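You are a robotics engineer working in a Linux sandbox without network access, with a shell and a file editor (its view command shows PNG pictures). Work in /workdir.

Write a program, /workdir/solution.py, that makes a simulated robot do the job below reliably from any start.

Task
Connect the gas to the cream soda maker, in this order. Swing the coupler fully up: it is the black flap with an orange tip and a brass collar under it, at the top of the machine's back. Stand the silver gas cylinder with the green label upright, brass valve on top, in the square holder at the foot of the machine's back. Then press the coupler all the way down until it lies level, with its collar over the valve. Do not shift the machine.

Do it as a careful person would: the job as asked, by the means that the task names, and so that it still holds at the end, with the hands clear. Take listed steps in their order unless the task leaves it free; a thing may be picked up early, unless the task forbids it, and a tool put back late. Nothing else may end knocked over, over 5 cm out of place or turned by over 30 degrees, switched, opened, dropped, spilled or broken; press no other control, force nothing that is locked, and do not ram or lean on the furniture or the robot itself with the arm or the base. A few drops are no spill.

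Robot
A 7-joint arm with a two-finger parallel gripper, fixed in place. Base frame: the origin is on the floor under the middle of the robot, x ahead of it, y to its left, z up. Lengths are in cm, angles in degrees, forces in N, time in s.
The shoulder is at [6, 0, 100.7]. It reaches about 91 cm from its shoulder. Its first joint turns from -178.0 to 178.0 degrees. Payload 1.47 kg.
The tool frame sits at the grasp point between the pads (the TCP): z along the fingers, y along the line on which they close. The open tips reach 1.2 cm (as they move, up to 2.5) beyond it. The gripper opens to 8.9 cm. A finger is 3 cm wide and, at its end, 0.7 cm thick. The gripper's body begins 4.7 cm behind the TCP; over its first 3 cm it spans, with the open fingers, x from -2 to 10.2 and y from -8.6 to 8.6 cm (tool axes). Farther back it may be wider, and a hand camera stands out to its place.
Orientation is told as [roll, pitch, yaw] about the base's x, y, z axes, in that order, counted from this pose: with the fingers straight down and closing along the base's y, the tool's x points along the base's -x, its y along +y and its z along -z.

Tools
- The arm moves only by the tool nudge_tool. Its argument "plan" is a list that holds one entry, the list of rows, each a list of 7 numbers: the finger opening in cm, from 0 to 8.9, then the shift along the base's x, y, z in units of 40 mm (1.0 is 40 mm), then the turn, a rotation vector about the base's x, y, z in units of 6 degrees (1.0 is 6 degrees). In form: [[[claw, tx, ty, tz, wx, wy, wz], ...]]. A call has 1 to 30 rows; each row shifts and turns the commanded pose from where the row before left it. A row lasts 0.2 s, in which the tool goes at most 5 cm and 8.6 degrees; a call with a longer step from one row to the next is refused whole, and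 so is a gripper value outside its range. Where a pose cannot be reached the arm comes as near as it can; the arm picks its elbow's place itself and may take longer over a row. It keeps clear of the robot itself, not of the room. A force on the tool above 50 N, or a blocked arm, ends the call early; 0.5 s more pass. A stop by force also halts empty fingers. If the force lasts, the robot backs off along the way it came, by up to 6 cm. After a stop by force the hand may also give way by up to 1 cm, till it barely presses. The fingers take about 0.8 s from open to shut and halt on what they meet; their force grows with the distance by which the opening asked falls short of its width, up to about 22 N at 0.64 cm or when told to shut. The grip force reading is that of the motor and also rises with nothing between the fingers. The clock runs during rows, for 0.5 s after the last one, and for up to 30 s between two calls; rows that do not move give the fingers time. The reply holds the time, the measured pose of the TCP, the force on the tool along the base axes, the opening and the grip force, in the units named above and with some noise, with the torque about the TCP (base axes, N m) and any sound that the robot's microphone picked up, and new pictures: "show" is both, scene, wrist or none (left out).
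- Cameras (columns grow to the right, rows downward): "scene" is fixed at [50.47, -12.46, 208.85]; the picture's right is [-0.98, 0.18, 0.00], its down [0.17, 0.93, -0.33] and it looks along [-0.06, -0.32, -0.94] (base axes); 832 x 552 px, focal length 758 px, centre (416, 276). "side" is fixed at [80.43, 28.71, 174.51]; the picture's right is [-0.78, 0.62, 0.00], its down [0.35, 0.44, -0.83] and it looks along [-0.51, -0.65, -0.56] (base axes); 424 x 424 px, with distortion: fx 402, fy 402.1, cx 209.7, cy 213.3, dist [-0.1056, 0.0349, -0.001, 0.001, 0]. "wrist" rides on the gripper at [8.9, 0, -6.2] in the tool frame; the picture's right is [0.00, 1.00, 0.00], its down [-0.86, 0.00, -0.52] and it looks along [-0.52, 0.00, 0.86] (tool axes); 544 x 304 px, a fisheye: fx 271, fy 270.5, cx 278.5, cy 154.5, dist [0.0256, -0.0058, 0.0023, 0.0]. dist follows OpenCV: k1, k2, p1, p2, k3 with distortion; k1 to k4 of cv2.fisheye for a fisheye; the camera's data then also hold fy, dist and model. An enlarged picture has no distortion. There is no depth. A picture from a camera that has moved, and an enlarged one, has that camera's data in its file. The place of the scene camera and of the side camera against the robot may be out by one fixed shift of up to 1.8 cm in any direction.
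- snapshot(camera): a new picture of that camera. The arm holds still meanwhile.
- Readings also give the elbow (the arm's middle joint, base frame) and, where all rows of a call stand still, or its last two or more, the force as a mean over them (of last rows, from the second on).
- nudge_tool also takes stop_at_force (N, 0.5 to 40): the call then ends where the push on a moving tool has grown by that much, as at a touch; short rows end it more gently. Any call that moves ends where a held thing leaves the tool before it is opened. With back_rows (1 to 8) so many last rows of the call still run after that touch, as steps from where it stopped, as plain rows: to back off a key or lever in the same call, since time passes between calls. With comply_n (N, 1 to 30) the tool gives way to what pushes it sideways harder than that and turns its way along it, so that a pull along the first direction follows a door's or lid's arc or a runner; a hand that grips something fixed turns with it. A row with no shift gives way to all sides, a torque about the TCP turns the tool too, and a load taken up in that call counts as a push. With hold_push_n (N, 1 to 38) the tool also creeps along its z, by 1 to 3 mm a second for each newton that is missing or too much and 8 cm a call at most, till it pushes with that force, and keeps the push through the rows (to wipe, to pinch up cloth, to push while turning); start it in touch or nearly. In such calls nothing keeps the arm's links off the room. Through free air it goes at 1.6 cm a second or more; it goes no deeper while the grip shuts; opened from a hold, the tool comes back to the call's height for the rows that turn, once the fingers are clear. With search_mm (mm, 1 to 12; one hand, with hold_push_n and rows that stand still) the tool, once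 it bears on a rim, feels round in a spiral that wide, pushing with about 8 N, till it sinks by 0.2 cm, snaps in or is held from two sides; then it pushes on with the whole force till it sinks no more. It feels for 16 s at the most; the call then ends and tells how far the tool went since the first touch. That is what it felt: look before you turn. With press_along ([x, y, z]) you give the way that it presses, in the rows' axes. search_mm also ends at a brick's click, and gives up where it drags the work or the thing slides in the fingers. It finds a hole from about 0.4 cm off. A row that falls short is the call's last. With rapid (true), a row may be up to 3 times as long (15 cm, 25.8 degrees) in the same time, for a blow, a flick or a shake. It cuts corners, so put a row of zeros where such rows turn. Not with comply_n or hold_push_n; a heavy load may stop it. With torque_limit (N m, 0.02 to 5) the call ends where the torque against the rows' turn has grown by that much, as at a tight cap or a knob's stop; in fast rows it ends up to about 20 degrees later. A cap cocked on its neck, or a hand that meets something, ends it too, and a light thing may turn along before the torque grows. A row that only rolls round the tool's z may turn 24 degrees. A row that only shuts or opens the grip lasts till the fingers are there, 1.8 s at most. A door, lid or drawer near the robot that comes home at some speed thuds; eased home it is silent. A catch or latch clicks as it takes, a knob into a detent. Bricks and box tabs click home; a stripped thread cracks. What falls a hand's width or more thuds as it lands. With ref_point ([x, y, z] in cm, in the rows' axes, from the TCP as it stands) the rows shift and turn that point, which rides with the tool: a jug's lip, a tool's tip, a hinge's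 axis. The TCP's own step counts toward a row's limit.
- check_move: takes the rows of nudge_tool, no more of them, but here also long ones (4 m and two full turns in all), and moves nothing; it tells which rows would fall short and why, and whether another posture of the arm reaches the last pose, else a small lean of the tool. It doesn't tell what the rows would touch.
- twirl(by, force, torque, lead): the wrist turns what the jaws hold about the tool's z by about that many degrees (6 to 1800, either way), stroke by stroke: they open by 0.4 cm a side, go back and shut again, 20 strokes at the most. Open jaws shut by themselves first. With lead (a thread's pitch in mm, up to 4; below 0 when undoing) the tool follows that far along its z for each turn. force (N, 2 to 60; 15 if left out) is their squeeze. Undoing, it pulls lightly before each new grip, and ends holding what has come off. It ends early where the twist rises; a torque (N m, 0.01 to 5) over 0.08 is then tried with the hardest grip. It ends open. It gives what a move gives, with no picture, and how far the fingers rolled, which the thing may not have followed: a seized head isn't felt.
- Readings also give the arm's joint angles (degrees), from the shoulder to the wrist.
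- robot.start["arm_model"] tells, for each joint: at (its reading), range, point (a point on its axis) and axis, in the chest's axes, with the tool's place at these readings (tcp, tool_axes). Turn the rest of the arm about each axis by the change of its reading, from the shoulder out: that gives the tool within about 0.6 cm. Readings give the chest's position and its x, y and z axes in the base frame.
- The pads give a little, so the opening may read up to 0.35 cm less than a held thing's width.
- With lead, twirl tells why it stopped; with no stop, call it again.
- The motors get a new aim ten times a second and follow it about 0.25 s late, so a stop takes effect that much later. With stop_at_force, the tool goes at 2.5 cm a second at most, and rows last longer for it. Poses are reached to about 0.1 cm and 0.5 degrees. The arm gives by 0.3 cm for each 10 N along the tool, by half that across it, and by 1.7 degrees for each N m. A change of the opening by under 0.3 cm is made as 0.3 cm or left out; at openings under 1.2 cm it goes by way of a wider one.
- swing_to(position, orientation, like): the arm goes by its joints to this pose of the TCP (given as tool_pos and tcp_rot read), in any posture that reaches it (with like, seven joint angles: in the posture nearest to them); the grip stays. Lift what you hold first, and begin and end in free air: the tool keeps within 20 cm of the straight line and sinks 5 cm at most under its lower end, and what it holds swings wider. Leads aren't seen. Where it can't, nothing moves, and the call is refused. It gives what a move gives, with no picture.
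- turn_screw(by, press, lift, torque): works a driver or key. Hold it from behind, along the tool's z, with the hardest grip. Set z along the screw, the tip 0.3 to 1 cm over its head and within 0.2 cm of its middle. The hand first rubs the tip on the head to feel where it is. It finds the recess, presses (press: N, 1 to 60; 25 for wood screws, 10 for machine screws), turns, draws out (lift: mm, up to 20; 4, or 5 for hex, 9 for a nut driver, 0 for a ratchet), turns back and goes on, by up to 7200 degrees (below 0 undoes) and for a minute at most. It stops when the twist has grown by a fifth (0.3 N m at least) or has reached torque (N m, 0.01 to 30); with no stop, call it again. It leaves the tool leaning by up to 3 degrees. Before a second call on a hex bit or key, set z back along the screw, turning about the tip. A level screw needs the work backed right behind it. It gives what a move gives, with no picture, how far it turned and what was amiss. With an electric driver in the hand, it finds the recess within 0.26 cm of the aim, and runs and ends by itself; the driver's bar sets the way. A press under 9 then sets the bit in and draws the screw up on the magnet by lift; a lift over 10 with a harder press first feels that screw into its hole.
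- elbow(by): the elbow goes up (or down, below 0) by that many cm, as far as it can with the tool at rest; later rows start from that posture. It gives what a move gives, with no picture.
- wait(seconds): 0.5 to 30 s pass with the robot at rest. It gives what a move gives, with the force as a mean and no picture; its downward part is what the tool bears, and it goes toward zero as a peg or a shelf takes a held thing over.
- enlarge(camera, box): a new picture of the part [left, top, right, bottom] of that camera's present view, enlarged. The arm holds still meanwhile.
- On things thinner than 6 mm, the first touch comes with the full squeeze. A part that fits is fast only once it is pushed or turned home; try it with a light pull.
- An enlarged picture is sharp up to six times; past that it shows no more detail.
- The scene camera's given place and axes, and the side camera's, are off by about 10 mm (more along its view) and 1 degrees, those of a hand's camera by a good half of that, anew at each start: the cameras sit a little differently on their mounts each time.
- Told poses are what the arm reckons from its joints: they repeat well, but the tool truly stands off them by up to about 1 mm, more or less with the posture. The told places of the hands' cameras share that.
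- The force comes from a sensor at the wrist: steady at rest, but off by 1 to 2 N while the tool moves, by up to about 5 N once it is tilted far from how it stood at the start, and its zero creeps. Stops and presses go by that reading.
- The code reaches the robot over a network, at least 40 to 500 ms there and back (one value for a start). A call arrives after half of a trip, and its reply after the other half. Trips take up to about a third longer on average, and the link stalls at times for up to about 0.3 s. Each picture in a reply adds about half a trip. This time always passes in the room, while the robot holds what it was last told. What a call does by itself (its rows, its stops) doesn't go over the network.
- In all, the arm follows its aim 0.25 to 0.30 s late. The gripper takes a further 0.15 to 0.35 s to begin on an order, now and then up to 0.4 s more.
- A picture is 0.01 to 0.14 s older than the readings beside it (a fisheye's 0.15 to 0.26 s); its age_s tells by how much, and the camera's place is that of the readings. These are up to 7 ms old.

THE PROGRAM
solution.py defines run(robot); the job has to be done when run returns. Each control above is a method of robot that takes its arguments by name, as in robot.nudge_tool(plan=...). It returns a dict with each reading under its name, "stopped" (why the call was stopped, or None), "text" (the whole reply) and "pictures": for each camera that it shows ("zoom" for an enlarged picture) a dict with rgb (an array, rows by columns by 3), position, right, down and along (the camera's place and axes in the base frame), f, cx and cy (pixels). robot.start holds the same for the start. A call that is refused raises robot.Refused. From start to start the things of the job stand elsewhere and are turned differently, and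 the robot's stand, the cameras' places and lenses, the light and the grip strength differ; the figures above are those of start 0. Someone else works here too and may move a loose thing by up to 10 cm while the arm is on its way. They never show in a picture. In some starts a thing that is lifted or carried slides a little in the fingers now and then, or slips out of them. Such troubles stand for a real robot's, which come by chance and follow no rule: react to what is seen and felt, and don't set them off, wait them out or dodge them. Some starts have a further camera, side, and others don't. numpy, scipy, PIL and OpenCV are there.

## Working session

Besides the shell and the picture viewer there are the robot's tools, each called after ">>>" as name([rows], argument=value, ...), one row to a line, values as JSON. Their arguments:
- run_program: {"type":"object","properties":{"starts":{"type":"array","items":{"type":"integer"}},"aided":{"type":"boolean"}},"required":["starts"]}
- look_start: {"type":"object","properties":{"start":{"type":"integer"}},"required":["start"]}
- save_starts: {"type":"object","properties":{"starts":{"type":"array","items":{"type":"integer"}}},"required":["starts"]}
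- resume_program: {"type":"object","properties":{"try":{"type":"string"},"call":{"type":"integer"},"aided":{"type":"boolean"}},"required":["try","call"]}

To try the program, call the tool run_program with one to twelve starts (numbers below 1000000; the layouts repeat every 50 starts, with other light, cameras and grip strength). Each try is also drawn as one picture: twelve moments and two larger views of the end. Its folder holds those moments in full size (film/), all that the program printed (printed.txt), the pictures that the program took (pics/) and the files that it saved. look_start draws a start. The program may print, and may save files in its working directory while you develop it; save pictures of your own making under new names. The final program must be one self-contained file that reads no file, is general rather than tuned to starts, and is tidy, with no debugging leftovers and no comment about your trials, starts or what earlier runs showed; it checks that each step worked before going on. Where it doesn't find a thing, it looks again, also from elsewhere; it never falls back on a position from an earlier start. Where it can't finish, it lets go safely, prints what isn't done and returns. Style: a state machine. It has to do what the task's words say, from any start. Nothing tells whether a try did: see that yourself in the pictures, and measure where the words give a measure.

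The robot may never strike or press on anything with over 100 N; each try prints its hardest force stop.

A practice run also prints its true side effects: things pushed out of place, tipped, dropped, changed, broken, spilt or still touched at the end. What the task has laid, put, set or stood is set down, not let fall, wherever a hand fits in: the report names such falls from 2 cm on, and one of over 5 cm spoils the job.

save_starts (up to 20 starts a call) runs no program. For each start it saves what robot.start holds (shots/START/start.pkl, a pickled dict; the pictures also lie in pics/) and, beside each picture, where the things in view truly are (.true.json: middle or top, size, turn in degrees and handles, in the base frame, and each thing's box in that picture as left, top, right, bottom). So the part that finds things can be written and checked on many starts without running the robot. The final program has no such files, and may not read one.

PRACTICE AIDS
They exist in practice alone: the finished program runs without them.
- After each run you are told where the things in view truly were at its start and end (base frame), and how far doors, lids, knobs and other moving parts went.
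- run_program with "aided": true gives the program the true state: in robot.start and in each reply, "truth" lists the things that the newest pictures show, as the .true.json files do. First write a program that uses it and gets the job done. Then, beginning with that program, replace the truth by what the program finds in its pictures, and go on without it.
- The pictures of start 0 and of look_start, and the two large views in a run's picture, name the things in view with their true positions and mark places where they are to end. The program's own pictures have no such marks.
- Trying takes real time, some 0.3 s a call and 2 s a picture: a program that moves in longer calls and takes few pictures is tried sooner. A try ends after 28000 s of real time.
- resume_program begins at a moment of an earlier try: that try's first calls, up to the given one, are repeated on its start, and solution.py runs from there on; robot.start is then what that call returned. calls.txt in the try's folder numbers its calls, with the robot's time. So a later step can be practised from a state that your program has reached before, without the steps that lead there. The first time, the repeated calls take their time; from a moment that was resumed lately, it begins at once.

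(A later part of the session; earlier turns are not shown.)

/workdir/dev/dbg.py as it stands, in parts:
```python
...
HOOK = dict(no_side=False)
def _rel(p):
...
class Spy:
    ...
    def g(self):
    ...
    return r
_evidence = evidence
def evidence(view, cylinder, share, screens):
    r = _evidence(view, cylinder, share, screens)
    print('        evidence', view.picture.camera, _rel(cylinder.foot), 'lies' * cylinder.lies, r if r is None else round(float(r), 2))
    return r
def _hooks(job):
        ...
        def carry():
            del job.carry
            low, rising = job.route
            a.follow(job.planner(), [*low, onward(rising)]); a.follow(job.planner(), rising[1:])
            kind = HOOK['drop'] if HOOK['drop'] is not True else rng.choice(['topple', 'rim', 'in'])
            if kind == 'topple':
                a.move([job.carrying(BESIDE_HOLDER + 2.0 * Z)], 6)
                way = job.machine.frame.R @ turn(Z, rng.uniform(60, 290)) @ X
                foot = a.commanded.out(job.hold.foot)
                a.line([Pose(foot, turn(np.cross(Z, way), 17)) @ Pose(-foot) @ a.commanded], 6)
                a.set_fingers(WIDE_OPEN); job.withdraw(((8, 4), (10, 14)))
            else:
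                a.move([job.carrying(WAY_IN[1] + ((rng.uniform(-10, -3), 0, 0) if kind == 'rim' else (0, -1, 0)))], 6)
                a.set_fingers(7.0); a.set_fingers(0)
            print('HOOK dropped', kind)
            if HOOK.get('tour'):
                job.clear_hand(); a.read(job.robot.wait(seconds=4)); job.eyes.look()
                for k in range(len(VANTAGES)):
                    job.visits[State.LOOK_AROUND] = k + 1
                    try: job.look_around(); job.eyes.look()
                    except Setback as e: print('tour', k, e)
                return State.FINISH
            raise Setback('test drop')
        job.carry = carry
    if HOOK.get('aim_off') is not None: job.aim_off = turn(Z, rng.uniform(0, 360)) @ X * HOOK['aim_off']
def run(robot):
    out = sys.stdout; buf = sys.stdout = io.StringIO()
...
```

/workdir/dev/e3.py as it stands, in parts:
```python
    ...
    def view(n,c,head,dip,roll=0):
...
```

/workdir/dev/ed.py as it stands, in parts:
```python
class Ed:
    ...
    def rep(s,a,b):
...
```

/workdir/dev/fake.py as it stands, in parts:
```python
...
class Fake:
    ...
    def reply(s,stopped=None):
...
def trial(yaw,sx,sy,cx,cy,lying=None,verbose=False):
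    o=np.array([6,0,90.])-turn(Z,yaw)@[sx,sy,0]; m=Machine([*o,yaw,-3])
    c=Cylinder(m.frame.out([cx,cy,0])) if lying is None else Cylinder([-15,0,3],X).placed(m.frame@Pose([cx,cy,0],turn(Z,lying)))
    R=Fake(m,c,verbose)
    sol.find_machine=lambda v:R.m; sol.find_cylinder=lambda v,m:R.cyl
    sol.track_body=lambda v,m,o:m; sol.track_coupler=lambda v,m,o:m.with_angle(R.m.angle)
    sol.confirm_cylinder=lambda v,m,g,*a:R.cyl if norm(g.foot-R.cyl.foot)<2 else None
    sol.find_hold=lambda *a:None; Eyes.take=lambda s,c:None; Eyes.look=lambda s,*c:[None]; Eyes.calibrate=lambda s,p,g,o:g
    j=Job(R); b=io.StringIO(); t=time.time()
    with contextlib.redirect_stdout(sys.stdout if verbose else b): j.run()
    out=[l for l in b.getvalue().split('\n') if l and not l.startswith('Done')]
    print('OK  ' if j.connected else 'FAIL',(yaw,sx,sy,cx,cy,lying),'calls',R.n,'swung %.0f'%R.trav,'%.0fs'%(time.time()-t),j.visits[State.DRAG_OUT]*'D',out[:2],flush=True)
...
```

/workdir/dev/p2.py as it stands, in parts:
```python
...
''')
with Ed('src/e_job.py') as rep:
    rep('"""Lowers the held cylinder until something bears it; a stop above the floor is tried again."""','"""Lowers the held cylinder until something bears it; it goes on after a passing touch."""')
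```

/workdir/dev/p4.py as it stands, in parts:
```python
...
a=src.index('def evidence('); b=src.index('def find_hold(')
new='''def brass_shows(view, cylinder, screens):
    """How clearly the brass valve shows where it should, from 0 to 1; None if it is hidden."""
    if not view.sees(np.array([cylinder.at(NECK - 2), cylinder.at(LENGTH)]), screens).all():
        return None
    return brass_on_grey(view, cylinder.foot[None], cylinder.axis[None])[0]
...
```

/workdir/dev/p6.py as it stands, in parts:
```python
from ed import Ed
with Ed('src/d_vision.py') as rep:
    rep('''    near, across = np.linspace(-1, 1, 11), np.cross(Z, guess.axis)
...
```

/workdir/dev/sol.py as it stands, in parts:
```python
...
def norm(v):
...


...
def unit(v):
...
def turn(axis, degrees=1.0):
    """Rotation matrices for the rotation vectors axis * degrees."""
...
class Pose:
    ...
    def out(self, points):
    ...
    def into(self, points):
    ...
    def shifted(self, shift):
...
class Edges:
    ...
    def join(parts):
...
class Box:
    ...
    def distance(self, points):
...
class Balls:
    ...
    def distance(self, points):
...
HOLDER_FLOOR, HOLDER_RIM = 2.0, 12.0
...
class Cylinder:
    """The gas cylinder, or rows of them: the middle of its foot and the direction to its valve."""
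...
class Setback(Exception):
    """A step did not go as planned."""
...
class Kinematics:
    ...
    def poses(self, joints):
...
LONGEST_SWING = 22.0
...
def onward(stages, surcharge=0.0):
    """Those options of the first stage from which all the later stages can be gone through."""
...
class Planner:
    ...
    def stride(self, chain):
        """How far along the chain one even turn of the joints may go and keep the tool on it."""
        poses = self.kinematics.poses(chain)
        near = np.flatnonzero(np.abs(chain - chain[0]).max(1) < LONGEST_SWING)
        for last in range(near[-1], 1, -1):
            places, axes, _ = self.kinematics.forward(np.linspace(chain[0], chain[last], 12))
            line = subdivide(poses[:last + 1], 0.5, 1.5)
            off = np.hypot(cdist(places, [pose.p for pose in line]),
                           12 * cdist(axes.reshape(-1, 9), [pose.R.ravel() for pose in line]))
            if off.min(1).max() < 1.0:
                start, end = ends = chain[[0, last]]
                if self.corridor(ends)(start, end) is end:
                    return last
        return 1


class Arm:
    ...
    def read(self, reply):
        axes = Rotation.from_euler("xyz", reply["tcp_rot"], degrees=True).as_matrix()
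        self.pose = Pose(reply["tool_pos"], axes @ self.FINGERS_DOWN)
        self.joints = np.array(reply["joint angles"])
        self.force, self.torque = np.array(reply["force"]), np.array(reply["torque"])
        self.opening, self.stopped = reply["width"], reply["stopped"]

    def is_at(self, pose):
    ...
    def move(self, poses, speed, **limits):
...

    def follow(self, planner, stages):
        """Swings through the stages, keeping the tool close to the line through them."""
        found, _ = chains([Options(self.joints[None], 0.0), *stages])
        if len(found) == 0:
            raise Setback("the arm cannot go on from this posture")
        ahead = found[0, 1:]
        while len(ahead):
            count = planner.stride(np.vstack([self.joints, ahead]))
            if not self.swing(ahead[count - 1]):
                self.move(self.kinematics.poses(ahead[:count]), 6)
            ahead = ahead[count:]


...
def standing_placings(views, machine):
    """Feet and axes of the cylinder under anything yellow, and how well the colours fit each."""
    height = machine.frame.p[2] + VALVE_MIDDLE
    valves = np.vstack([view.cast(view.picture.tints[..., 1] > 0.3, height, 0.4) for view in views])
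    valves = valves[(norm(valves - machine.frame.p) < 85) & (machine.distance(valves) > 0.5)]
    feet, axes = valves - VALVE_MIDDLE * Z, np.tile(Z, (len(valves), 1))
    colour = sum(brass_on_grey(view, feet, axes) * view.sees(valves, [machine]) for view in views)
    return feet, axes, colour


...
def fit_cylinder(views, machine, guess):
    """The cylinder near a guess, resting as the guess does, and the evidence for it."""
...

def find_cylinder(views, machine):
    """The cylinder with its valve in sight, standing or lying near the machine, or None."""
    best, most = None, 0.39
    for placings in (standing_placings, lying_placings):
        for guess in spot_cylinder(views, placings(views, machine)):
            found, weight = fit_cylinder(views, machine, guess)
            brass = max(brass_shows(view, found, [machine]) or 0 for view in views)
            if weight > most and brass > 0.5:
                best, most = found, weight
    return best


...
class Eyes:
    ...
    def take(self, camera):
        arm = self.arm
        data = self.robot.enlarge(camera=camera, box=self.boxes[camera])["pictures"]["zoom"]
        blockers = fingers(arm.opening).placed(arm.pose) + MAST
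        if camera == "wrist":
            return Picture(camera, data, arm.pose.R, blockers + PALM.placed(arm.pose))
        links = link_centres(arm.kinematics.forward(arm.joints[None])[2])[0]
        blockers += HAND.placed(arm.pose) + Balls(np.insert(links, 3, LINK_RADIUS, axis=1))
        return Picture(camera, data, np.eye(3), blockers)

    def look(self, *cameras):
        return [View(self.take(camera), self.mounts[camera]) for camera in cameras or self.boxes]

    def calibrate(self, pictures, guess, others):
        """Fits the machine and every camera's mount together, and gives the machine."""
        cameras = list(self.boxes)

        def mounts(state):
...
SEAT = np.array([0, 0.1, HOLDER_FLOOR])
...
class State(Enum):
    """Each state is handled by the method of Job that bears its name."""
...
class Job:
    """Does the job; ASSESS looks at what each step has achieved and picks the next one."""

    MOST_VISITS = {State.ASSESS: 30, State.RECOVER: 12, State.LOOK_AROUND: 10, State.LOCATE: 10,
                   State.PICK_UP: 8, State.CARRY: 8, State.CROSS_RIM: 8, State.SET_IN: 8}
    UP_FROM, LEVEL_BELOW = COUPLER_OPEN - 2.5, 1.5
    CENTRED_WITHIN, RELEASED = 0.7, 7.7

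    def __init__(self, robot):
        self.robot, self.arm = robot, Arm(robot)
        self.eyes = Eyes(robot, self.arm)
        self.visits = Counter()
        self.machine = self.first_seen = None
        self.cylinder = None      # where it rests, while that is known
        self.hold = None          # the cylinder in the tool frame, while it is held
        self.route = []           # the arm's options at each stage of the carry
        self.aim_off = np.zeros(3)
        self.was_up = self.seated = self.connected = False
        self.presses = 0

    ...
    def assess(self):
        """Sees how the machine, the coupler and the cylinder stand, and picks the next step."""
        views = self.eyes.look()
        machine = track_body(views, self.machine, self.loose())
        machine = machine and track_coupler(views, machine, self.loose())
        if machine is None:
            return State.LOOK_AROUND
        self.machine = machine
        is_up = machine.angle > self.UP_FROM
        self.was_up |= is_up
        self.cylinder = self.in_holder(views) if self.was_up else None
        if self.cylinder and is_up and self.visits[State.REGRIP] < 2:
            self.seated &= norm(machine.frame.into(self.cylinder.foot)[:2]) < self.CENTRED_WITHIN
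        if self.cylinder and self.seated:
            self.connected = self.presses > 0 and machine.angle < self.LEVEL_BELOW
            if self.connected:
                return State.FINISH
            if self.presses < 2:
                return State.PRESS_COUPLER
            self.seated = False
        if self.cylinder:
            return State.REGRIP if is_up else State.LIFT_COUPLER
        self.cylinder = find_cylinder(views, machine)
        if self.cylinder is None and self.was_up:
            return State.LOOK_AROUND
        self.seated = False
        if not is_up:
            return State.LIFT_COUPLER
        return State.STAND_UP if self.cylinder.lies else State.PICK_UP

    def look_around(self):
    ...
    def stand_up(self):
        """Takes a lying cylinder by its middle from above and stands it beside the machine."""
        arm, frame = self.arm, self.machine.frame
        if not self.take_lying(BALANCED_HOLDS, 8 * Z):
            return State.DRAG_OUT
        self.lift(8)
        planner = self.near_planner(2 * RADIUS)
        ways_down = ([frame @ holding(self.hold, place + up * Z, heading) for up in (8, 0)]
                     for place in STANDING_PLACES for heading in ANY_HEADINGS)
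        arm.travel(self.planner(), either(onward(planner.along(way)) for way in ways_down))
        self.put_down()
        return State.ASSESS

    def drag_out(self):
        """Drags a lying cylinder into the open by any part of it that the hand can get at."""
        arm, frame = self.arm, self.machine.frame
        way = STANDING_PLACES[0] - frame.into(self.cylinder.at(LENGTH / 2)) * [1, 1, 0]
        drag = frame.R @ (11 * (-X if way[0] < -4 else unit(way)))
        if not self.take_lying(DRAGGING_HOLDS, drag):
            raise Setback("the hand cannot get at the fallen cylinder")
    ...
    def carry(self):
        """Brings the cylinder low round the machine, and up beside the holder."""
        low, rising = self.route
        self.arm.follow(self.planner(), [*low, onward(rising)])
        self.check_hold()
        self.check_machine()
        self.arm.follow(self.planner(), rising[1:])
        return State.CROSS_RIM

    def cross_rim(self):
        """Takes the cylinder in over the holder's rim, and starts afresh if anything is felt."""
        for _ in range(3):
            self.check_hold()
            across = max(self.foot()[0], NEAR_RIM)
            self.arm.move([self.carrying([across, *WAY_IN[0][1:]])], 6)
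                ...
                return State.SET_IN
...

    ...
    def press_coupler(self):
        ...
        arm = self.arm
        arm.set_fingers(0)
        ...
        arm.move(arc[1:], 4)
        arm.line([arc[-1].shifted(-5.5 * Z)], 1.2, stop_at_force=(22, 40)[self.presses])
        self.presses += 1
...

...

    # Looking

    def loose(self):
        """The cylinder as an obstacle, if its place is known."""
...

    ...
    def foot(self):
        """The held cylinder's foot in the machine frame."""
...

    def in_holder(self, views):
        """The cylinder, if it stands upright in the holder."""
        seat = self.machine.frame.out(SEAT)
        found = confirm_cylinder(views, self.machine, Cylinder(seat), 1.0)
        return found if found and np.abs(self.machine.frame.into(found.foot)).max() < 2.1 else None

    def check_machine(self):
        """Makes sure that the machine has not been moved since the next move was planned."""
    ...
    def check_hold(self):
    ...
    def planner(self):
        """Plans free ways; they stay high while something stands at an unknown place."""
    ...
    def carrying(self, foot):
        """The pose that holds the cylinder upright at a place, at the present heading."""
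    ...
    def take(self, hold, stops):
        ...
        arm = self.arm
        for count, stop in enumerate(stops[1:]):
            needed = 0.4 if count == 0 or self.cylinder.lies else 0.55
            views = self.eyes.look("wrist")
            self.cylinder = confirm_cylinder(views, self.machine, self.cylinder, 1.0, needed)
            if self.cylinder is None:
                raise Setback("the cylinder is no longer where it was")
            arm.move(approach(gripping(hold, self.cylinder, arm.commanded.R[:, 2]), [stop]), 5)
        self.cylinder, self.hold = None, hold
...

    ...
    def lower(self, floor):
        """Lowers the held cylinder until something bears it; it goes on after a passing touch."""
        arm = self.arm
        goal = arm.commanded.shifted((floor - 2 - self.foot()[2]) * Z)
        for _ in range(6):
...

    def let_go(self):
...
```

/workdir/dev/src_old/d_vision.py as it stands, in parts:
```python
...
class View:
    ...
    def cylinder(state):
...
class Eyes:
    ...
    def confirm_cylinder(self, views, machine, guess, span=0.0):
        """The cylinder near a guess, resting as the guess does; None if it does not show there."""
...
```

```bash
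cd /workdir/runs && grep -v '^      fit\|evidence' 026_start100/full.txt | awk '/== pick_up/{f=1} f' | cut -c1-200 | head -120
```

```text
== pick_up
   #33 nudge t=55.4 [-13.59  -9.88  51.81] [ 20 -33 -52 101  16  24 -42] gap 11.2 F [-0.2  1.4 -0.6] T [-0.05 -0.08 -0.21] w 8.88 rows 1  
   #34 swing t=62.8 [-13.54  -9.88  48.58] [ 20 -34 -52 103  -2  26 -24] gap 11.1 F [-0.1  0.8 -0.7] T [-0.07 -0.09 -0.12] w 8.88 off-like 0   
   #35 swing t=64.2 [-13.83 -10.73  45.29] [ 20 -35 -52 105 -19  30  -7] gap 11.0 F [-0.3  0.9 -0.7] T [-0.08 -0.12 -0.11] w 8.88 off-like 2   
   #36 swing t=65.6 [-14.23 -12.39  42.44] [ 20 -36 -52 107 -37  33  11] gap 10.9 F [-0.3  0.8 -0.7] T [-0.09 -0.09 -0.07] w 8.88 off-like 3   
   #37 swing t=67.0 [-14.88 -14.71  40.45] [ 19 -37 -52 110 -55  35  30] gap 10.9 F [-0.5  0.9 -0.7] T [-0.11 -0.1  -0.04] w 8.88 off-like 3   
   #38 swing t=68.5 [-15.64 -17.5   39.62] [ 18 -37 -53 111 -73  36  48] gap 10.8 F [-0.8  0.9 -0.3] T [-0.07 -0.08  0.01] w 8.88 off-like 4   
   #39 swing t=69.9 [-16.43 -19.91  40.14] [ 14 -35 -52 113 -90  36  67] gap 11.1 F [-0.7  0.7 -0.4] T [-0.06 -0.05  0.03] w 8.88 off-like 8 [ 22. -42. -54. 113. -96.  43.  67.]  
   #40 pic 13 wrist true cyl [ -7.54 -27.62  15.05] tilt 0 in hand [-21.16   0.14  17.89]
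   #41 nudge t=73.4 [-15.01 -21.17  30.52] [  15  -30  -61  120 -108   27   88] gap 11.3 F [-0.6  0.8 -0.7] T [-0.12 -0.06  0.01] w 8.88 rows 10  
   #42 pic 14 wrist true cyl [ -7.54 -27.62  15.05] tilt 0 in hand [-12.37   0.09  13.55]
   #43 nudge t=76.6 [-13.56 -22.41  23.07] [  26  -28  -75  121 -126   28  106] gap 11.3 F [-0.6  1.  -0.1] T [-0.04 -0.03  0.01] w 8.88 rows 8  
   #44 pic 15 wrist true cyl [ -7.54 -27.62  15.05] tilt 0 in hand [-5.67  0.1   9.77]
   #45 nudge t=79.3 [-10.62 -24.86  19.53] [  43  -32  -91  116 -133   30  109] gap 10.6 F [-0.9  1.1 -0.6] T [-0.1  -0.07  0.03] w 8.88 rows 6  
   #46 pic 16 wrist true cyl [ -7.54 -27.62  15.05] tilt 0 in hand [-3.25  0.13  5.15]
   #47 nudge t=81.9 [ -7.58 -27.28  17.01] [  55  -39 -101  110 -137   33  106] gap 9.5 F [-0.9  1.  -0.3] T [-0.05 -0.05  0.04] w 8.88 rows 5  
   #48 nudge t=84.1 [ -7.66 -27.36  17.04] [  55  -39 -100  110 -137   33  106] gap 9.5 F [-2.5  0.8 -0.2] T [-0.1   0.02  0.  ] w 5.96 rows 1  
   #49 nudge t=86.0 [ -7.63 -27.33  20.47] [  53  -36  -99  107 -131   30  103] gap 10.0 F [ -0.7   1.  -10.8] T [-0.06 -0.04  0.02] w 5.96 rows 4  
   -> State.CARRY machine [ 60.51 -36.78  89.95 -24.76 110.17] cyl None cpu 6.5
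== carry
   #50 swing t=91.2 [-10.04 -26.97  20.52] [  48  -28  -99  111 -133   24  111] gap 10.9 F [ -1.    0.8 -10.6] T [-0.03 -0.05  0.06] w 5.96 off-like 4   
   #51 swing t=92.5 [-12.34 -26.54  20.57] [  44  -14  -97  116 -124   28  118] gap 12.0 F [ -0.6   0.8 -11.1] T [-0.1  -0.04  0.02] w 5.96 off-like 5   
   #52 swing t=94.0 [-14.74 -25.98  20.47] [  40    5  -98  118 -109   26  124] gap 12.4 F [ -0.7   1.2 -10.7] T [-0.02 -0.03  0.1 ] w 5.96 off-like 1   
   #53 swing t=95.5 [-14.6  -23.32  20.94] [ 40  15 -95 119 -88  32 117] gap 12.0 F [-1.8  2.3  3.8] T [-0.01  0.09  0.13] w 5.96 off-like 1   
   #54 swing t=97.0 [-14.78 -15.13  20.47] [  57   30 -106  126  -69   29  110] gap 11.2 F [-2.5  0.7 -6.9] T [0.1  0.12 0.14] w 5.91 off-like 1   
   #55 swing t=98.6 [-14.5   -1.1   20.92] [  78   32 -105  125  -57   48  108] gap 11.0 F [-1.2  2.8  2.6] T [-0.21  0.09  0.13] w 5.96 off-like 3   
   #56 swing t=99.8 [-14.69   1.34  20.72] [  79   32 -102  124  -56   53  108] gap 10.9 F [-2.  -0.7 -0.1] T [-0.76  0.24 -0.03] w 5.88 off-like 3   
   #57 pic 17 wrist true cyl [-13.74  -1.51  14.35] tilt 30 in hand [-5.46  0.05  4.45]
   #58 pic 18 scene true cyl [-13.74  -1.51  14.35] tilt 30 in hand [-5.46  0.05  4.45]
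   #59 pic 19 wrist true cyl [-13.74  -1.51  14.35] tilt 30 in hand [-5.46  0.05  4.45]
   #60 swing t=103.9 [-14.62   1.58  31.94] [  83   30 -110  111  -50   60   92] gap 11.2 F [ -1.1   0.8 -10.2] T [-0.14 -0.01  0.17] w 5.88 off-like 1   
   -> State.CROSS_RIM machine [ 60.51 -36.78  89.95 -24.76 110.17] cyl None cpu 4.2
== cross_rim
   #61 pic 20 wrist true cyl [-14.75   2.1   25.35] tilt 13 in hand [-6.5  -0.03  1.18]
Setback in CROSS_RIM: the cylinder has slid out of its place in the fingers
== recover
   #62 wait t=106.2 [-14.61   1.54  32.08] [  83   30 -110  111  -50   60   92] gap 11.2 F [ -1.1   0.7 -10.4] T [-0.13 -0.03  0.17] w 5.88   
   #63 pic 21 wrist true cyl [-14.75   2.1   25.35] tilt 13 in hand [-6.65 -0.04  1.18]
   #64 nudge t=112.5 [-14.62   1.56  21.98] [  78   33 -102  122  -51   54  104] gap 10.8 F [-0.8  0.7 -7.6] T [-0.13 -0.08  0.15] w 5.88 rows 24 stopped in row 22: the force on the tool changed by as
   #65 nudge t=114.9 [-14.64   1.54  21.85] [  78   33 -102  122  -51   54  104] gap 10.8 F [-0.8  0.8  0.1] T [ 0.   -0.04  0.13] w 7.64 rows 1  
   #66 nudge t=118.0 [-16.68   8.05  33.75] [  89   33 -110  108  -45   69   89] gap 10.8 F [-0.9  0.9  0. ] T [-0.02 -0.03  0.13] w 7.64 rows 11  
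   -> State.ASSESS machine [ 60.51 -36.78  89.95 -24.76 110.17] cyl (array([ 47.64, -31.34,  89.63]), array([-13.97,  -0.45,  -0.32]), array([-0., -0.,  1.])) cpu 0.4
== assess
   #67 pic 22 scene true cyl [-33.53 -17.58   3.05] tilt 90 in hand [-24.67  23.91  26.52]
   #68 pic 23 wrist true cyl [-33.53 -17.58   3.05] tilt 90 in hand [-24.67  23.91  26.52]
   -> State.STAND_UP machine [ 60.51 -36.78  89.95 -24.76 110.45] cyl (array([ 24.25, -24.  ,  93.09]), array([-38.29,  -3.58,   3.14]), array([-0.17, -0.99, -0.02])) cpu 3.9
== stand_up
   #69 nudge t=124.8 [-16.68   8.05  33.75] [  89   33 -110  108  -45   69   89] gap 10.8 F [-0.7  0.9 -0.3] T [-0.05 -0.02  0.11] w 8.85 rows 1  
   #70 swing t=127.1 [-22.17  -5.73  26.64] [  80   28 -120  111  -24   71   66] gap 11.5 F [-0.3  0.4  0.7] T [ 0.05 -0.06  0.05] w 8.85 off-like 4   
   #71 swing t=128.6 [-28.86 -13.6   18.67] [  80   18 -135  113   -9   75   46] gap 12.3 F [ 0.1 -0.4  0.7] T [ 0.09 -0.01 -0.03] w 8.85 off-like 0   
   #72 swing t=130.1 [-34.5  -17.42  12.33] [  75   10 -147  116    9   78   25] gap 12.5 F [ 0.2 -0.5  0.6] T [0.06 0.05 0.  ] w 8.85 off-like 0   
   #73 pic 24 wrist true cyl [-33.53 -17.58   3.05] tilt 90 in hand [ 1.36 -0.88  9.19]
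   #74 nudge t=133.3 [-33.68 -16.83   8.81] [  74   10 -144  121    8   72   29] gap 12.5 F [ 0.3 -0.1  0.4] T [0.01 0.06 0.  ] w 8.85 rows 4  
   #75 pic 25 wrist true cyl [-33.53 -17.58   3.05] tilt 90 in hand [ 1.28 -0.02  5.67]
   #76 nudge t=136.0 [-33.8  -16.33   3.41] [  73    7 -141  128    8   62   30] gap 12.5 F [ 0.  -0.3  0.5] T [0.04 0.   0.  ] w 8.85 rows 6  
   #77 nudge t=138.2 [-33.77 -16.41   3.36] [  72    7 -141  128    8   62   30] gap 12.5 F [ 0.5 -0.1  0.6] T [0.  0.1 0. ] w 5.96 rows 1  
   #78 nudge t=140.7 [-33.74 -16.37  11.35] [  74   11 -144  118    9   76   29] gap 12.5 F [ 0.1 -0.2 -9.8] T [-0.08  0.03  0.01] w 5.91 rows 8  
   #79 swing t=143.1 [-34.81 -15.44  14.77] [  69   21 -133  118   -1   78   49] gap 12.2 F [ 0.3  0.2 -9.5] T [-0.07  0.02  0.  ] w 5.91 off-like 4   
   #80 swing t=144.6 [-35.38 -14.65  19.06] [  66   30 -125  119  -12   79   69] gap 11.5 F [ -0.9   0.  -10.1] T [-0.02 -0.09  0.02] w 5.91 off-like 4   
   #81 swing t=146.1 [-34.88 -13.03  24.13] [  66   38 -118  119  -25   81   91] gap 10.5 F [-0.5 -0.3 -9.8] T [ 0.05 -0.08  0.03] w 5.91 off-like 3   
   #82 swing t=147.6 [-33.16  -9.92  29.3 ] [  66   45 -111  119  -38   82  112] gap 9.5 F [ -0.8   0.4 -10.1] T [ 0.06 -0.03  0.14] w 5.91 off-like 3   
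   #83 swing t=149.2 [-29.99  -4.77  33.66] [  65   53 -103  119  -51   85  135] gap 8.2 F [-0.8  1.8 -9.9] T [ 0.19 -0.03  0.28] w 5.91 off-like 2   
   #84 swing t=150.5 [-26.22  -9.41  28.57] [  67   45 -104  125  -56   71  125] gap 9.4 F [-1.3  1.7 -9.7] T [ 0.14 -0.02  0.31] w 5.91 off-like 1   
   #85 swing t=151.9 [-23.06 -11.65  21.5 ] [  68   38 -106  131  -60   56  114] gap 10.3 F [-1.2  1.4 -9.9] T [ 0.06 -0.04  0.22] w 5.88 off-like 1   
   #86 nudge t=156.3 [-23.04 -11.7   14.11] [ 59  41 -93 134 -59  53 124] gap 9.7 F [-0.8  1.1 -9.1] T [ 0.05 -0.07  0.19] w 5.88 rows 21 stopped in row 18: the force on the tool changed by as much as
   #87 nudge t=157.6 [-23.06 -11.65  14.11] [ 59  41 -94 134 -59  53 124] gap 9.7 F [-1.   0.7 -8.4] T [ 0.04 -0.06  0.16] w 5.88 rows 6 stopped in row 2: the force on the tool changed by as much as w
   #88 nudge t=159.0 [-23.04 -11.65  14.13] [ 59  41 -93 134 -59  53 124] gap 9.7 F [-1.3  1.   0.4] T [ 0.07 -0.03  0.23] w 7.64 rows 1  
   #89 nudge t=162.1 [-23.03  -4.69  24.76] [  78   40 -107  127  -52   66  108] gap 10.1 F [-0.9  1.2 -0.2] T [-0.02  0.    0.19] w 7.64 rows 11  
   -> State.ASSESS machine [ 60.51 -36.78  89.95 -24.76 110.45] cyl (array([ 34.51, -38.05,  90.56]), array([-23.08, -12.05,   0.61]), array([ 0., -0.,  1.])) cpu 1.5
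== assess
   #90 pic 26 scene true cyl [-23.02 -11.96  15.05] tilt 0 in hand [-9.02 -0.02  8.11]
   #91 pic 27 wrist true cyl [-23.02 -11.96  15.05] tilt 0 in hand [-9.02 -0.02  8.11]
   -> State.PICK_UP machine [ 60.51 -36.78  89.95 -24.76 110.5 ] cyl (array([ 34.61, -38.11,  89.95]), array([-22.97, -12.06,   0.  ]), array([0., 0., 1.])) cpu 1.1
== pick_up
   #92 nudge t=165.8 [-23.02  -4.67  24.72] [  78   40 -107  127  -52   66  108] gap 10.1 F [-0.8  1.2 -0.1] T [-0.01  0.    0.19] w 8.85 rows 1  
   #93 swing t=172.9 [-23.29  -1.75  32.87] [  89   40 -119  120  -48   68   93] gap 10.3 F [-1.   1.  -0.1] T [-0.02 -0.02  0.18] w 8.85 off-like 1   
   #94 swing t=174.3 [-25.11  -0.24  40.14] [  97   40 -131  113  -42   68   78] gap 8.2 F [-0.8  1.1 -0.4] T [-0.07 -0.02  0.14] w 8.85 off-like 5   
   #95 pic 28 wrist true cyl [-23.02 -11.96  15.05] tilt 0 in hand [-21.19  -0.06  17.96]
   #96 nudge t=177.9 [-24.8   -2.18  30.6 ] [  97   42 -128  128  -45   60   90] gap 8.0 F [-1.   0.7  0.2] T [ 0.03 -0.05  0.17] w 8.85 rows 10  
   #97 pic 29 wrist true cyl [-23.02 -11.96  15.05] tilt 0 in hand [-12.52  -0.1   13.56]
   #98 nudge t=181.1 [-24.35  -4.16  23.04] [  94   41 -123  136  -49   54  100] gap 9.0 F [-0.8  0.7 -0.1] T [-0.02 -0.03  0.13] w 8.85 rows 8  
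   #99 pic 30 wrist true cyl [-23.02 -11.96  15.05] tilt 0 in hand [-5.72  0.01  9.68]
   #100 nudge t=183.8 [-23.72  -7.97  19.54] [  87   38 -120  139  -55   48  107] gap 10.6 F [-1.1  0.7  0.2] T [ 0.   -0.04  0.16] w 8.85 rows 6  
   #101 pic 31 wrist true cyl [-23.02 -11.96  15.05] tilt 0 in hand [-3.31 -0.01  5.06]
   #102 nudge t=186.4 [-23.01 -11.65  16.98] [  77   35 -116  139  -62   42  114] gap 10.8 F [-0.7  1.   0.1] T [ 0.   -0.03  0.14] w 8.85 rows 5  
   #103 nudge t=188.6 [-23.06 -11.67  16.99] [  77   35 -116  139  -62   42  113] gap 10.8 F [-1.4  0.9  0.5] T [-0.12 -0.11  0.16] w 5.96 rows 1  
   #104 nudge t=190.3 [-23.03 -11.63  20.49] [  81   36 -121  136  -59   43  107] gap 10.9 F [ -1.1   0.7 -10. ] T [ 0.05 -0.05  0.16] w 5.96 rows 4  
   -> State.CARRY machine [ 60.51 -36.78  89.95 -24.76 110.5 ] cyl None cpu 6.2
== carry
   #105 swing t=195.0 [-18.92  -5.16  20.52] [  84   38 -118  136  -56   38  105] gap 10.5 F [ -1.1   0.5 -10.4] T [ 0.03 -0.04  0.14] w 5.96 off-like 3   
   #106 swing t=197.1 [-14.65   1.58  20.52] [  78   35 -103  125  -52   50  106] gap 10.6 F [ -1.    0.9 -10.6] T [-0.01 -0.03  0.13] w 5.96 off-like 2   
   #107 pic 32 wrist true cyl [-14.5    1.33  18.55] tilt 1 in hand [-1.83 -0.05  0.78]
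   #108 pic 33 scene true cyl [-14.5    1.33  18.55] tilt 1 in hand [-1.83 -0.05  0.78]
   #109 pic 34 wrist true cyl [-14.5    1.33  18.55] tilt 1 in hand [-1.83 -0.05  0.78]
   #110 swing t=201.7 [-14.75   1.69  32.28] [  82   33 -111  112  -47   59   90] gap 10.9 F [-1.1  0.9 -0.1] T [-0.02 -0.04  0.17] w 4.93 off-like 2  the held thing left the tool; the commanded pose 
Setback in CARRY: a swing ended early (the held thing left the tool; the commanded pose is now the measured one)
== recover
   #111 wait t=203.0 [-14.74   1.68  32.24] [  82   33 -111  112  -47   59   90] gap 11.0 F [-1.1  1.  -0.1] T [-0.03 -0.04  0.18] w 0.0   
   #112 nudge t=205.3 [-14.74   1.68  32.24] [  82   33 -111  112  -47   59   90] gap 11.0 F [-0.9  1.   0. ] T [-0.01 -0.03  0.15] w 7.67 rows 1  
   #113 nudge t=209.0 [-18.22  12.62  38.16] [  87   37 -108   99  -39   75   82] gap 10.4 F [-0.9  1.  -0.2] T [-0.03 -0.03  0.14] w 7.67 rows 10  
   -> State.ASSESS machine [ 60.51 -36.78  89.95 -24.76 110.5 ] cyl None cpu 0.0
== assess
   #114 pic 35 scene true cyl [-14.28   1.32  15.05] tilt 0 in hand [-19.32  -0.22  17.44]
   #115 pic 36 wrist true cyl [-14.28   1.32  15.05] tilt 0 in hand [-19.32  -0.22  17.44]
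   -> State.PICK_UP machine [ 60.51 -36.78  89.95 -24.76 110.48] cyl (array([ 48.16, -29.63,  89.95]), array([-14.21,   1.31,   0.  ]), array([0., 0., 1.])) cpu 1.3
== pick_up
   #116 nudge t=212.9 [-18.22  12.62  38.17] [  87   37 -108   99  -39   75   82] gap 10.4 F [-0.8  1.1 -0.2] T [-0.05 -0.03  0.14] w 8.88 rows 1  
   #117 swing t=218.5 [-18.87  12.64  39.51] [  95   29 -109   98  -47   81   85] gap 10.2 F [-1.1  1.4  0.1] T [-0.01 -0.05  0.17] w 8.88 off-like 3   
   #118 swing t=219.8 [-18.31  12.58  40.14] [ 102   18 -108   96  -57   88   89] gap 10.9 F [-0.8  0.5 -0.1] T [ 0.   -0.03  0.12] w 8.88 off-like 4   
   #119 pic 37 wrist true cyl [-14.28   1.32  15.05] tilt 0 in hand [-21.08   0.05  18.12]
   #120 nudge t=223.4 [-17.64  10.62  30.59] [ 104   20 -110  111  -57   80  101] gap 10.2 F [-0.8  1.   0. ] T [-0.01 -0.03  0.12] w 8.88 rows 10  
   #121 pic 38 wrist true cyl [-14.28   1.32  15.05] tilt 0 in hand [-12.43  -0.02  13.59]
   #122 nudge t=226.7 [-16.98   8.74  23.11] [ 100   17 -106  119  -62   76  111] gap 11.6 F [-1.   1.1  0.2] T [ 0.   -0.05  0.16] w 8.88 rows 8  
   #123 pic 39 wrist true cyl [-14.28   1.32  15.05] tilt 0 in hand [-5.72 -0.02  9.72]
   #124 nudge t=229.4 [-15.77   5.24  19.53] [  94   12 -102  123  -68   73  117] gap 12.3 F [-0.7  1.4  0. ] T [-0.04 -0.03  0.11] w 8.88 rows 6  
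   #125 pic 40 wrist true cyl [-14.28   1.32  15.05] tilt 0 in hand [-3.23 -0.06  5.21]
   #126 nudge t=231.9 [-14.43   1.65  17.03] [ 78   9 -91 124 -74  70 120] gap 12.3 F [-0.5  1.2 -0.2] T [-0.04 -0.02  0.09] w 8.88 rows 5  
   #127 nudge t=234.1 [-14.41   1.62  17.05] [ 78   9 -91 124 -74  70 120] gap 12.3 F [-1.7  2.4  0. ] T [-0.01 -0.03  0.16] w 5.96 rows 1  
   #128 nudge t=236.5 [-14.41   1.62  20.55] [  90   12 -104  122  -71   69  115] gap 12.3 F [ -0.8   1.2 -10.6] T [-0.02 -0.03  0.13] w 5.91 rows 4  
   -> State.CARRY machine [ 60.51 -36.78  89.95 -24.76 110.48] cyl None cpu 4.9
```

```bash
cd /workdir/dev && cat > /tmp/e.py <<'EOF'
from ed import Ed
with Ed('src/e_job.py') as rep:
    rep('''        self.aim_off = np.zeros(3)
''','')
    rep('''        self.machine = machine
        is_up = machine.angle > self.UP_FROM
        self.was_up |= is_up
        self.cylinder = self.in_holder(views) if self.was_up else None
        if self.cylinder and is_up and self.visits[State.REGRIP] < 2:
            self.seated &= norm(machine.frame.into(self.cylinder.foot)[:2]) < self.CENTRED_WITHIN
        if self.cylinder and self.seated:
            self.connected = self.presses > 0 and machine.angle < self.LEVEL_BELOW
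            if self.connected:
                return State.FINISH
            if self.presses < 2:
                return State.PRESS_COUPLER
            self.seated = False
        if self.cylinder:
            return State.REGRIP if is_up else State.LIFT_COUPLER
        self.cylinder = find_cylinder(views, machine)
        if self.cylinder is None and self.was_up:
            return State.LOOK_AROUND
        self.seated = False
        if not is_up:
            return State.LIFT_COUPLER
        return State.STAND_UP if self.cylinder.lies else State.PICK_UP
''','''        self.machine = machine
        return self.step_after_press() if self.presses else self.step_before_press(views)
''')
    rep('''    # Looking

''','''    # Picking the next step

    def step_before_press(self, views):
        machine = self.machine
        is_up = machine.angle > self.UP_FROM
        self.was_up |= is_up
        in_holder = find_in_holder(views, machine) if is_up else None
        self.cylinder = in_holder or find_cylinder(views, machine)
        if not is_up:
            return State.LIFT_COUPLER
        if self.cylinder is None:
            return State.LOOK_AROUND
        if not in_holder:
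            self.seated = False
            return State.STAND_UP if self.cylinder.lies else State.PICK_UP
        centred = norm(machine.frame.into(in_holder.foot)[:2]) < self.CENTRED_WITHIN
        self.seated &= centred or self.visits[State.REGRIP] >= 2
        return State.PRESS_COUPLER if self.seated else State.REGRIP

    def step_after_press(self):
        """The coupler lies level only when its collar has gone over the valve."""
        self.connected = self.machine.angle < self.LEVEL_BELOW
        if self.connected:
            return State.FINISH
        if self.presses < len(self.PRESS_FORCES):
            return State.PRESS_COUPLER
        self.seated, self.presses = False, 0
        return State.LIFT_COUPLER

    # Looking

''')
    rep('''    CENTRED_WITHIN, RELEASED = 0.7, 7.7
''','''    CENTRED_WITHIN, RELEASED = 0.7, 7.7
    PRESS_FORCES = (22, 40)
''')
    rep("stop_at_force=(22, 40)[self.presses])","stop_at_force=self.PRESS_FORCES[self.presses])")
    rep('''    def in_holder(self, views):
        """The cylinder, if it stands upright in the holder."""
        seat = self.machine.frame.out(SEAT)
        found = confirm_cylinder(views, self.machine, Cylinder(seat), 1.0)
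        return found if found and np.abs(self.machine.frame.into(found.foot)).max() < 2.1 else None

''','')
    rep('''        for count, stop in enumerate(stops[1:]):
            needed = 0.4 if count == 0 or self.cylinder.lies else 0.55
            views = self.eyes.look("wrist")
            self.cylinder = confirm_cylinder(views, self.machine, self.cylinder, 1.0, needed)
            if self.cylinder is None:
                raise Setback("the cylinder is no longer where it was")
''','''        needed = 0.35 if self.cylinder.lies else 0.45
        for stop in stops[1:]:
            found, weight = fit_cylinder(self.eyes.look("wrist"), self.machine, self.cylinder)
            self.cylinder = found if weight > needed else None
            if self.cylinder is None:
                raise Setback("the cylinder is no longer where it was")
''')
    rep('''        arm, frame = self.arm, self.machine.frame
        over_seat = self.carrying(SEAT * [1, 1, 0] + self.aim_off + self.foot()[2] * Z)
        if norm(over_seat.p - arm.commanded.p) > 0.1:
            arm.move([over_seat], 3)
        hanging = arm.torque
        self.lower(HOLDER_FLOOR)
        lowered_to = self.foot()[2]
        self.check_hold()
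        if self.foot()[2] > HOLDER_RIM - 4:
            toward_rim = np.cross(Z, arm.torque - hanging) @ frame.R
            self.aim_off -= 0.6 * unit(toward_rim)
            arm.move([arm.commanded.shifted(2 * Z)], 4)
            return State.SET_IN
        self.seated, self.presses = lowered_to - self.foot()[2] < 1.8, 0
        self.let_go()
        return State.ASSESS
''','''        arm = self.arm
        for _ in range(2):
            over_seat = self.carrying([*SEAT[:2], self.foot()[2]])
            if norm(over_seat.p - arm.commanded.p) > 0.1:
                arm.move([over_seat], 3)
            self.lower(HOLDER_FLOOR)
            lowered_to = self.foot()[2]
            self.check_hold()
            if self.foot()[2] < HOLDER_RIM - 4:
                self.seated = lowered_to - self.foot()[2] < 1.8
                self.let_go()
                return State.ASSESS
            arm.move([arm.commanded.shifted(2 * Z)], 4)
            self.check_machine()
        raise Setback("the cylinder does not go into the holder")
''')
    rep('''        for _ in range(3):
            self.check_hold()
            across''','''        for _ in range(2):
            self.check_hold()
            across''')
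    rep("(floor - 2 - self.foot()[2])","(floor - 5 - self.foot()[2])")
    rep("self.arm.follow(self.planner(), [*low, onward(rising)])","self.arm.carry(self.planner(), [*low, onward(rising)])")
    rep("self.arm.follow(self.planner(), rising[1:])","self.arm.carry(self.planner(), rising[1:])")
with Ed('src/c_arm.py') as rep:
    rep('''    def follow(self, planner, stages):
        """Swings through the stages, keeping the tool close to the line through them."""
''','''    def carry(self, planner, stages):
        """Swings a load through the stages, close to their line, for as long as it hangs free."""
''')
    rep('''        ahead = found[0, 1:]
''','''        ahead, loaded = found[0, 1:], self.force[2]
''')
    rep('''            ahead = ahead[count:]
''','''            if self.force[2] - loaded > 3.5:
                raise Setback("the hand no longer bears its load")
            ahead = ahead[count:]
''')
    rep('''        near = np.flatnonzero(np.abs(chain - chain[0]).max(1) < LONGEST_SWING)
''','''        aside = norm(np.array([pose.p - poses[0].p for pose in poses])[:, :2])
        near = np.flatnonzero((np.abs(chain - chain[0]).max(1) < LONGEST_SWING) & (aside < 4))
''')
    rep('''        self.force, self.torque = np.array(reply["force"]), np.array(reply["torque"])
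        self.opening, self.stopped = reply["width"], reply["stopped"]
''','''        self.force, self.opening, self.stopped = reply["force"], reply["width"], reply["stopped"]
''')
with Ed('src/d_vision.py') as rep:
    rep('''def find_cylinder(views, machine):
    """The cylinder with its valve in sight, standing or lying near the machine, or None."""
''','''def find_in_holder(views, machine):
    """The cylinder if it stands upright in the holder, or None."""
    found, weight = fit_cylinder(views, machine, Cylinder(machine.frame.out(HOLDER_FLOOR * Z)))
    return found if weight > 0.28 and norm(machine.frame.into(found.foot)[:2]) < 2 else None


def find_cylinder(views, machine):
    """The cylinder with its valve in sight, standing or lying beside the machine, or None."""
''')
    rep('''    valves = valves[(norm(valves - machine.frame.p) < 85) & (machine.distance(valves) > 0.5)]
''','''    away = norm((valves - machine.frame.p)[:, :2])
    valves = valves[(away > 6) & (away < 80) & (machine.distance(valves) > 0.5)]
''')
with Ed('dbg.py') as rep:
    rep('''_evidence = evidence
def evidence(view, cylinder, share, screens):
    r = _evidence(view, cylinder, share, screens)
    print('        evidence', view.picture.camera, _rel(cylinder.foot), 'lies' * cylinder.lies, r if r is None else round(float(r), 2))
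''','''_evidence = evidence
def evidence(views, cylinder, shares, screens):
    r = _evidence(views, cylinder, shares, screens)
    print('        evidence', '+'.join(v.picture.camera for v in views), _rel(cylinder.foot), 'lies' * cylinder.lies, round(float(r), 2))
''')
    rep("a.follow(job.planner(), [*low, onward(rising)]); a.follow(job.planner(), rising[1:])","a.carry(job.planner(), [*low, onward(rising)]); a.carry(job.planner(), rising[1:])")
    rep('''    if HOOK.get('aim_off') is not None: job.aim_off = turn(Z, rng.uniform(0, 360)) @ X * HOOK['aim_off']
''','')
with Ed('fake.py') as rep:
    rep('''    sol.confirm_cylinder=lambda v,m,g,*a:R.cyl if norm(g.foot-R.cyl.foot)<2 else None
''','''    sol.fit_cylinder=lambda v,m,g:(R.cyl,float(norm(g.foot-R.cyl.foot)<2))
''')
EOF
PYTHONPATH=. python /tmp/e.py && sh build.sh && awk 'length>100{print FILENAME": "FNR}' src/*.py; grep -n "torque\|follow" sol.py; export OMP_NUM_THREADS=1; (python fake.py 1 8 > f1.txt 2>&1 &) ; python fake.py 2 6 l; sleep 20; cat f1.txt
```

```text
379:# The arm: postures that follow a route, and the moves themselves
OK   (110, -62, 34, -8, 18, 82) calls 102 swung 1181 6s  []
OK   (20, -55, 25, -6, 19, 60) calls 86 swung 814 12s  []
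OK   (110, -60, 11, -35, 18, 140) calls 102 swung 946 7s D []
OK   (110, -59, 30, -15, -15, -107) calls 99 swung 1075 7s  []
OK   (65, -60, 23, -18, 28, 120) calls 82 swung 790 8s  []
OK   (110, -64, 10, -22, -14, -139) calls 90 swung 902 7s  []
OK   (65, -60, 35, -19, -15, None) calls 69 swung 655 8s  []
OK   (65, -57, 16, -1, -24, None) calls 77 swung 706 8s  []
OK   (-25, -66, 19, -28, -25, None) calls 65 swung 525 11s  []
OK   (65, -53, 14, -15, 0, None) calls 60 swung 571 5s  []
OK   (110, -63, 10, -32, -13, None) calls 74 swung 779 5s  []
OK   (110, -67, 28, -26, -5, None) calls 72 swung 819 5s  []
OK   (65, -58, 32, -31, -6, None) calls 62 swung 597 8s  []
OK   (65, -54, 33, -29, -6, None) calls 63 swung 578 8s  []
```

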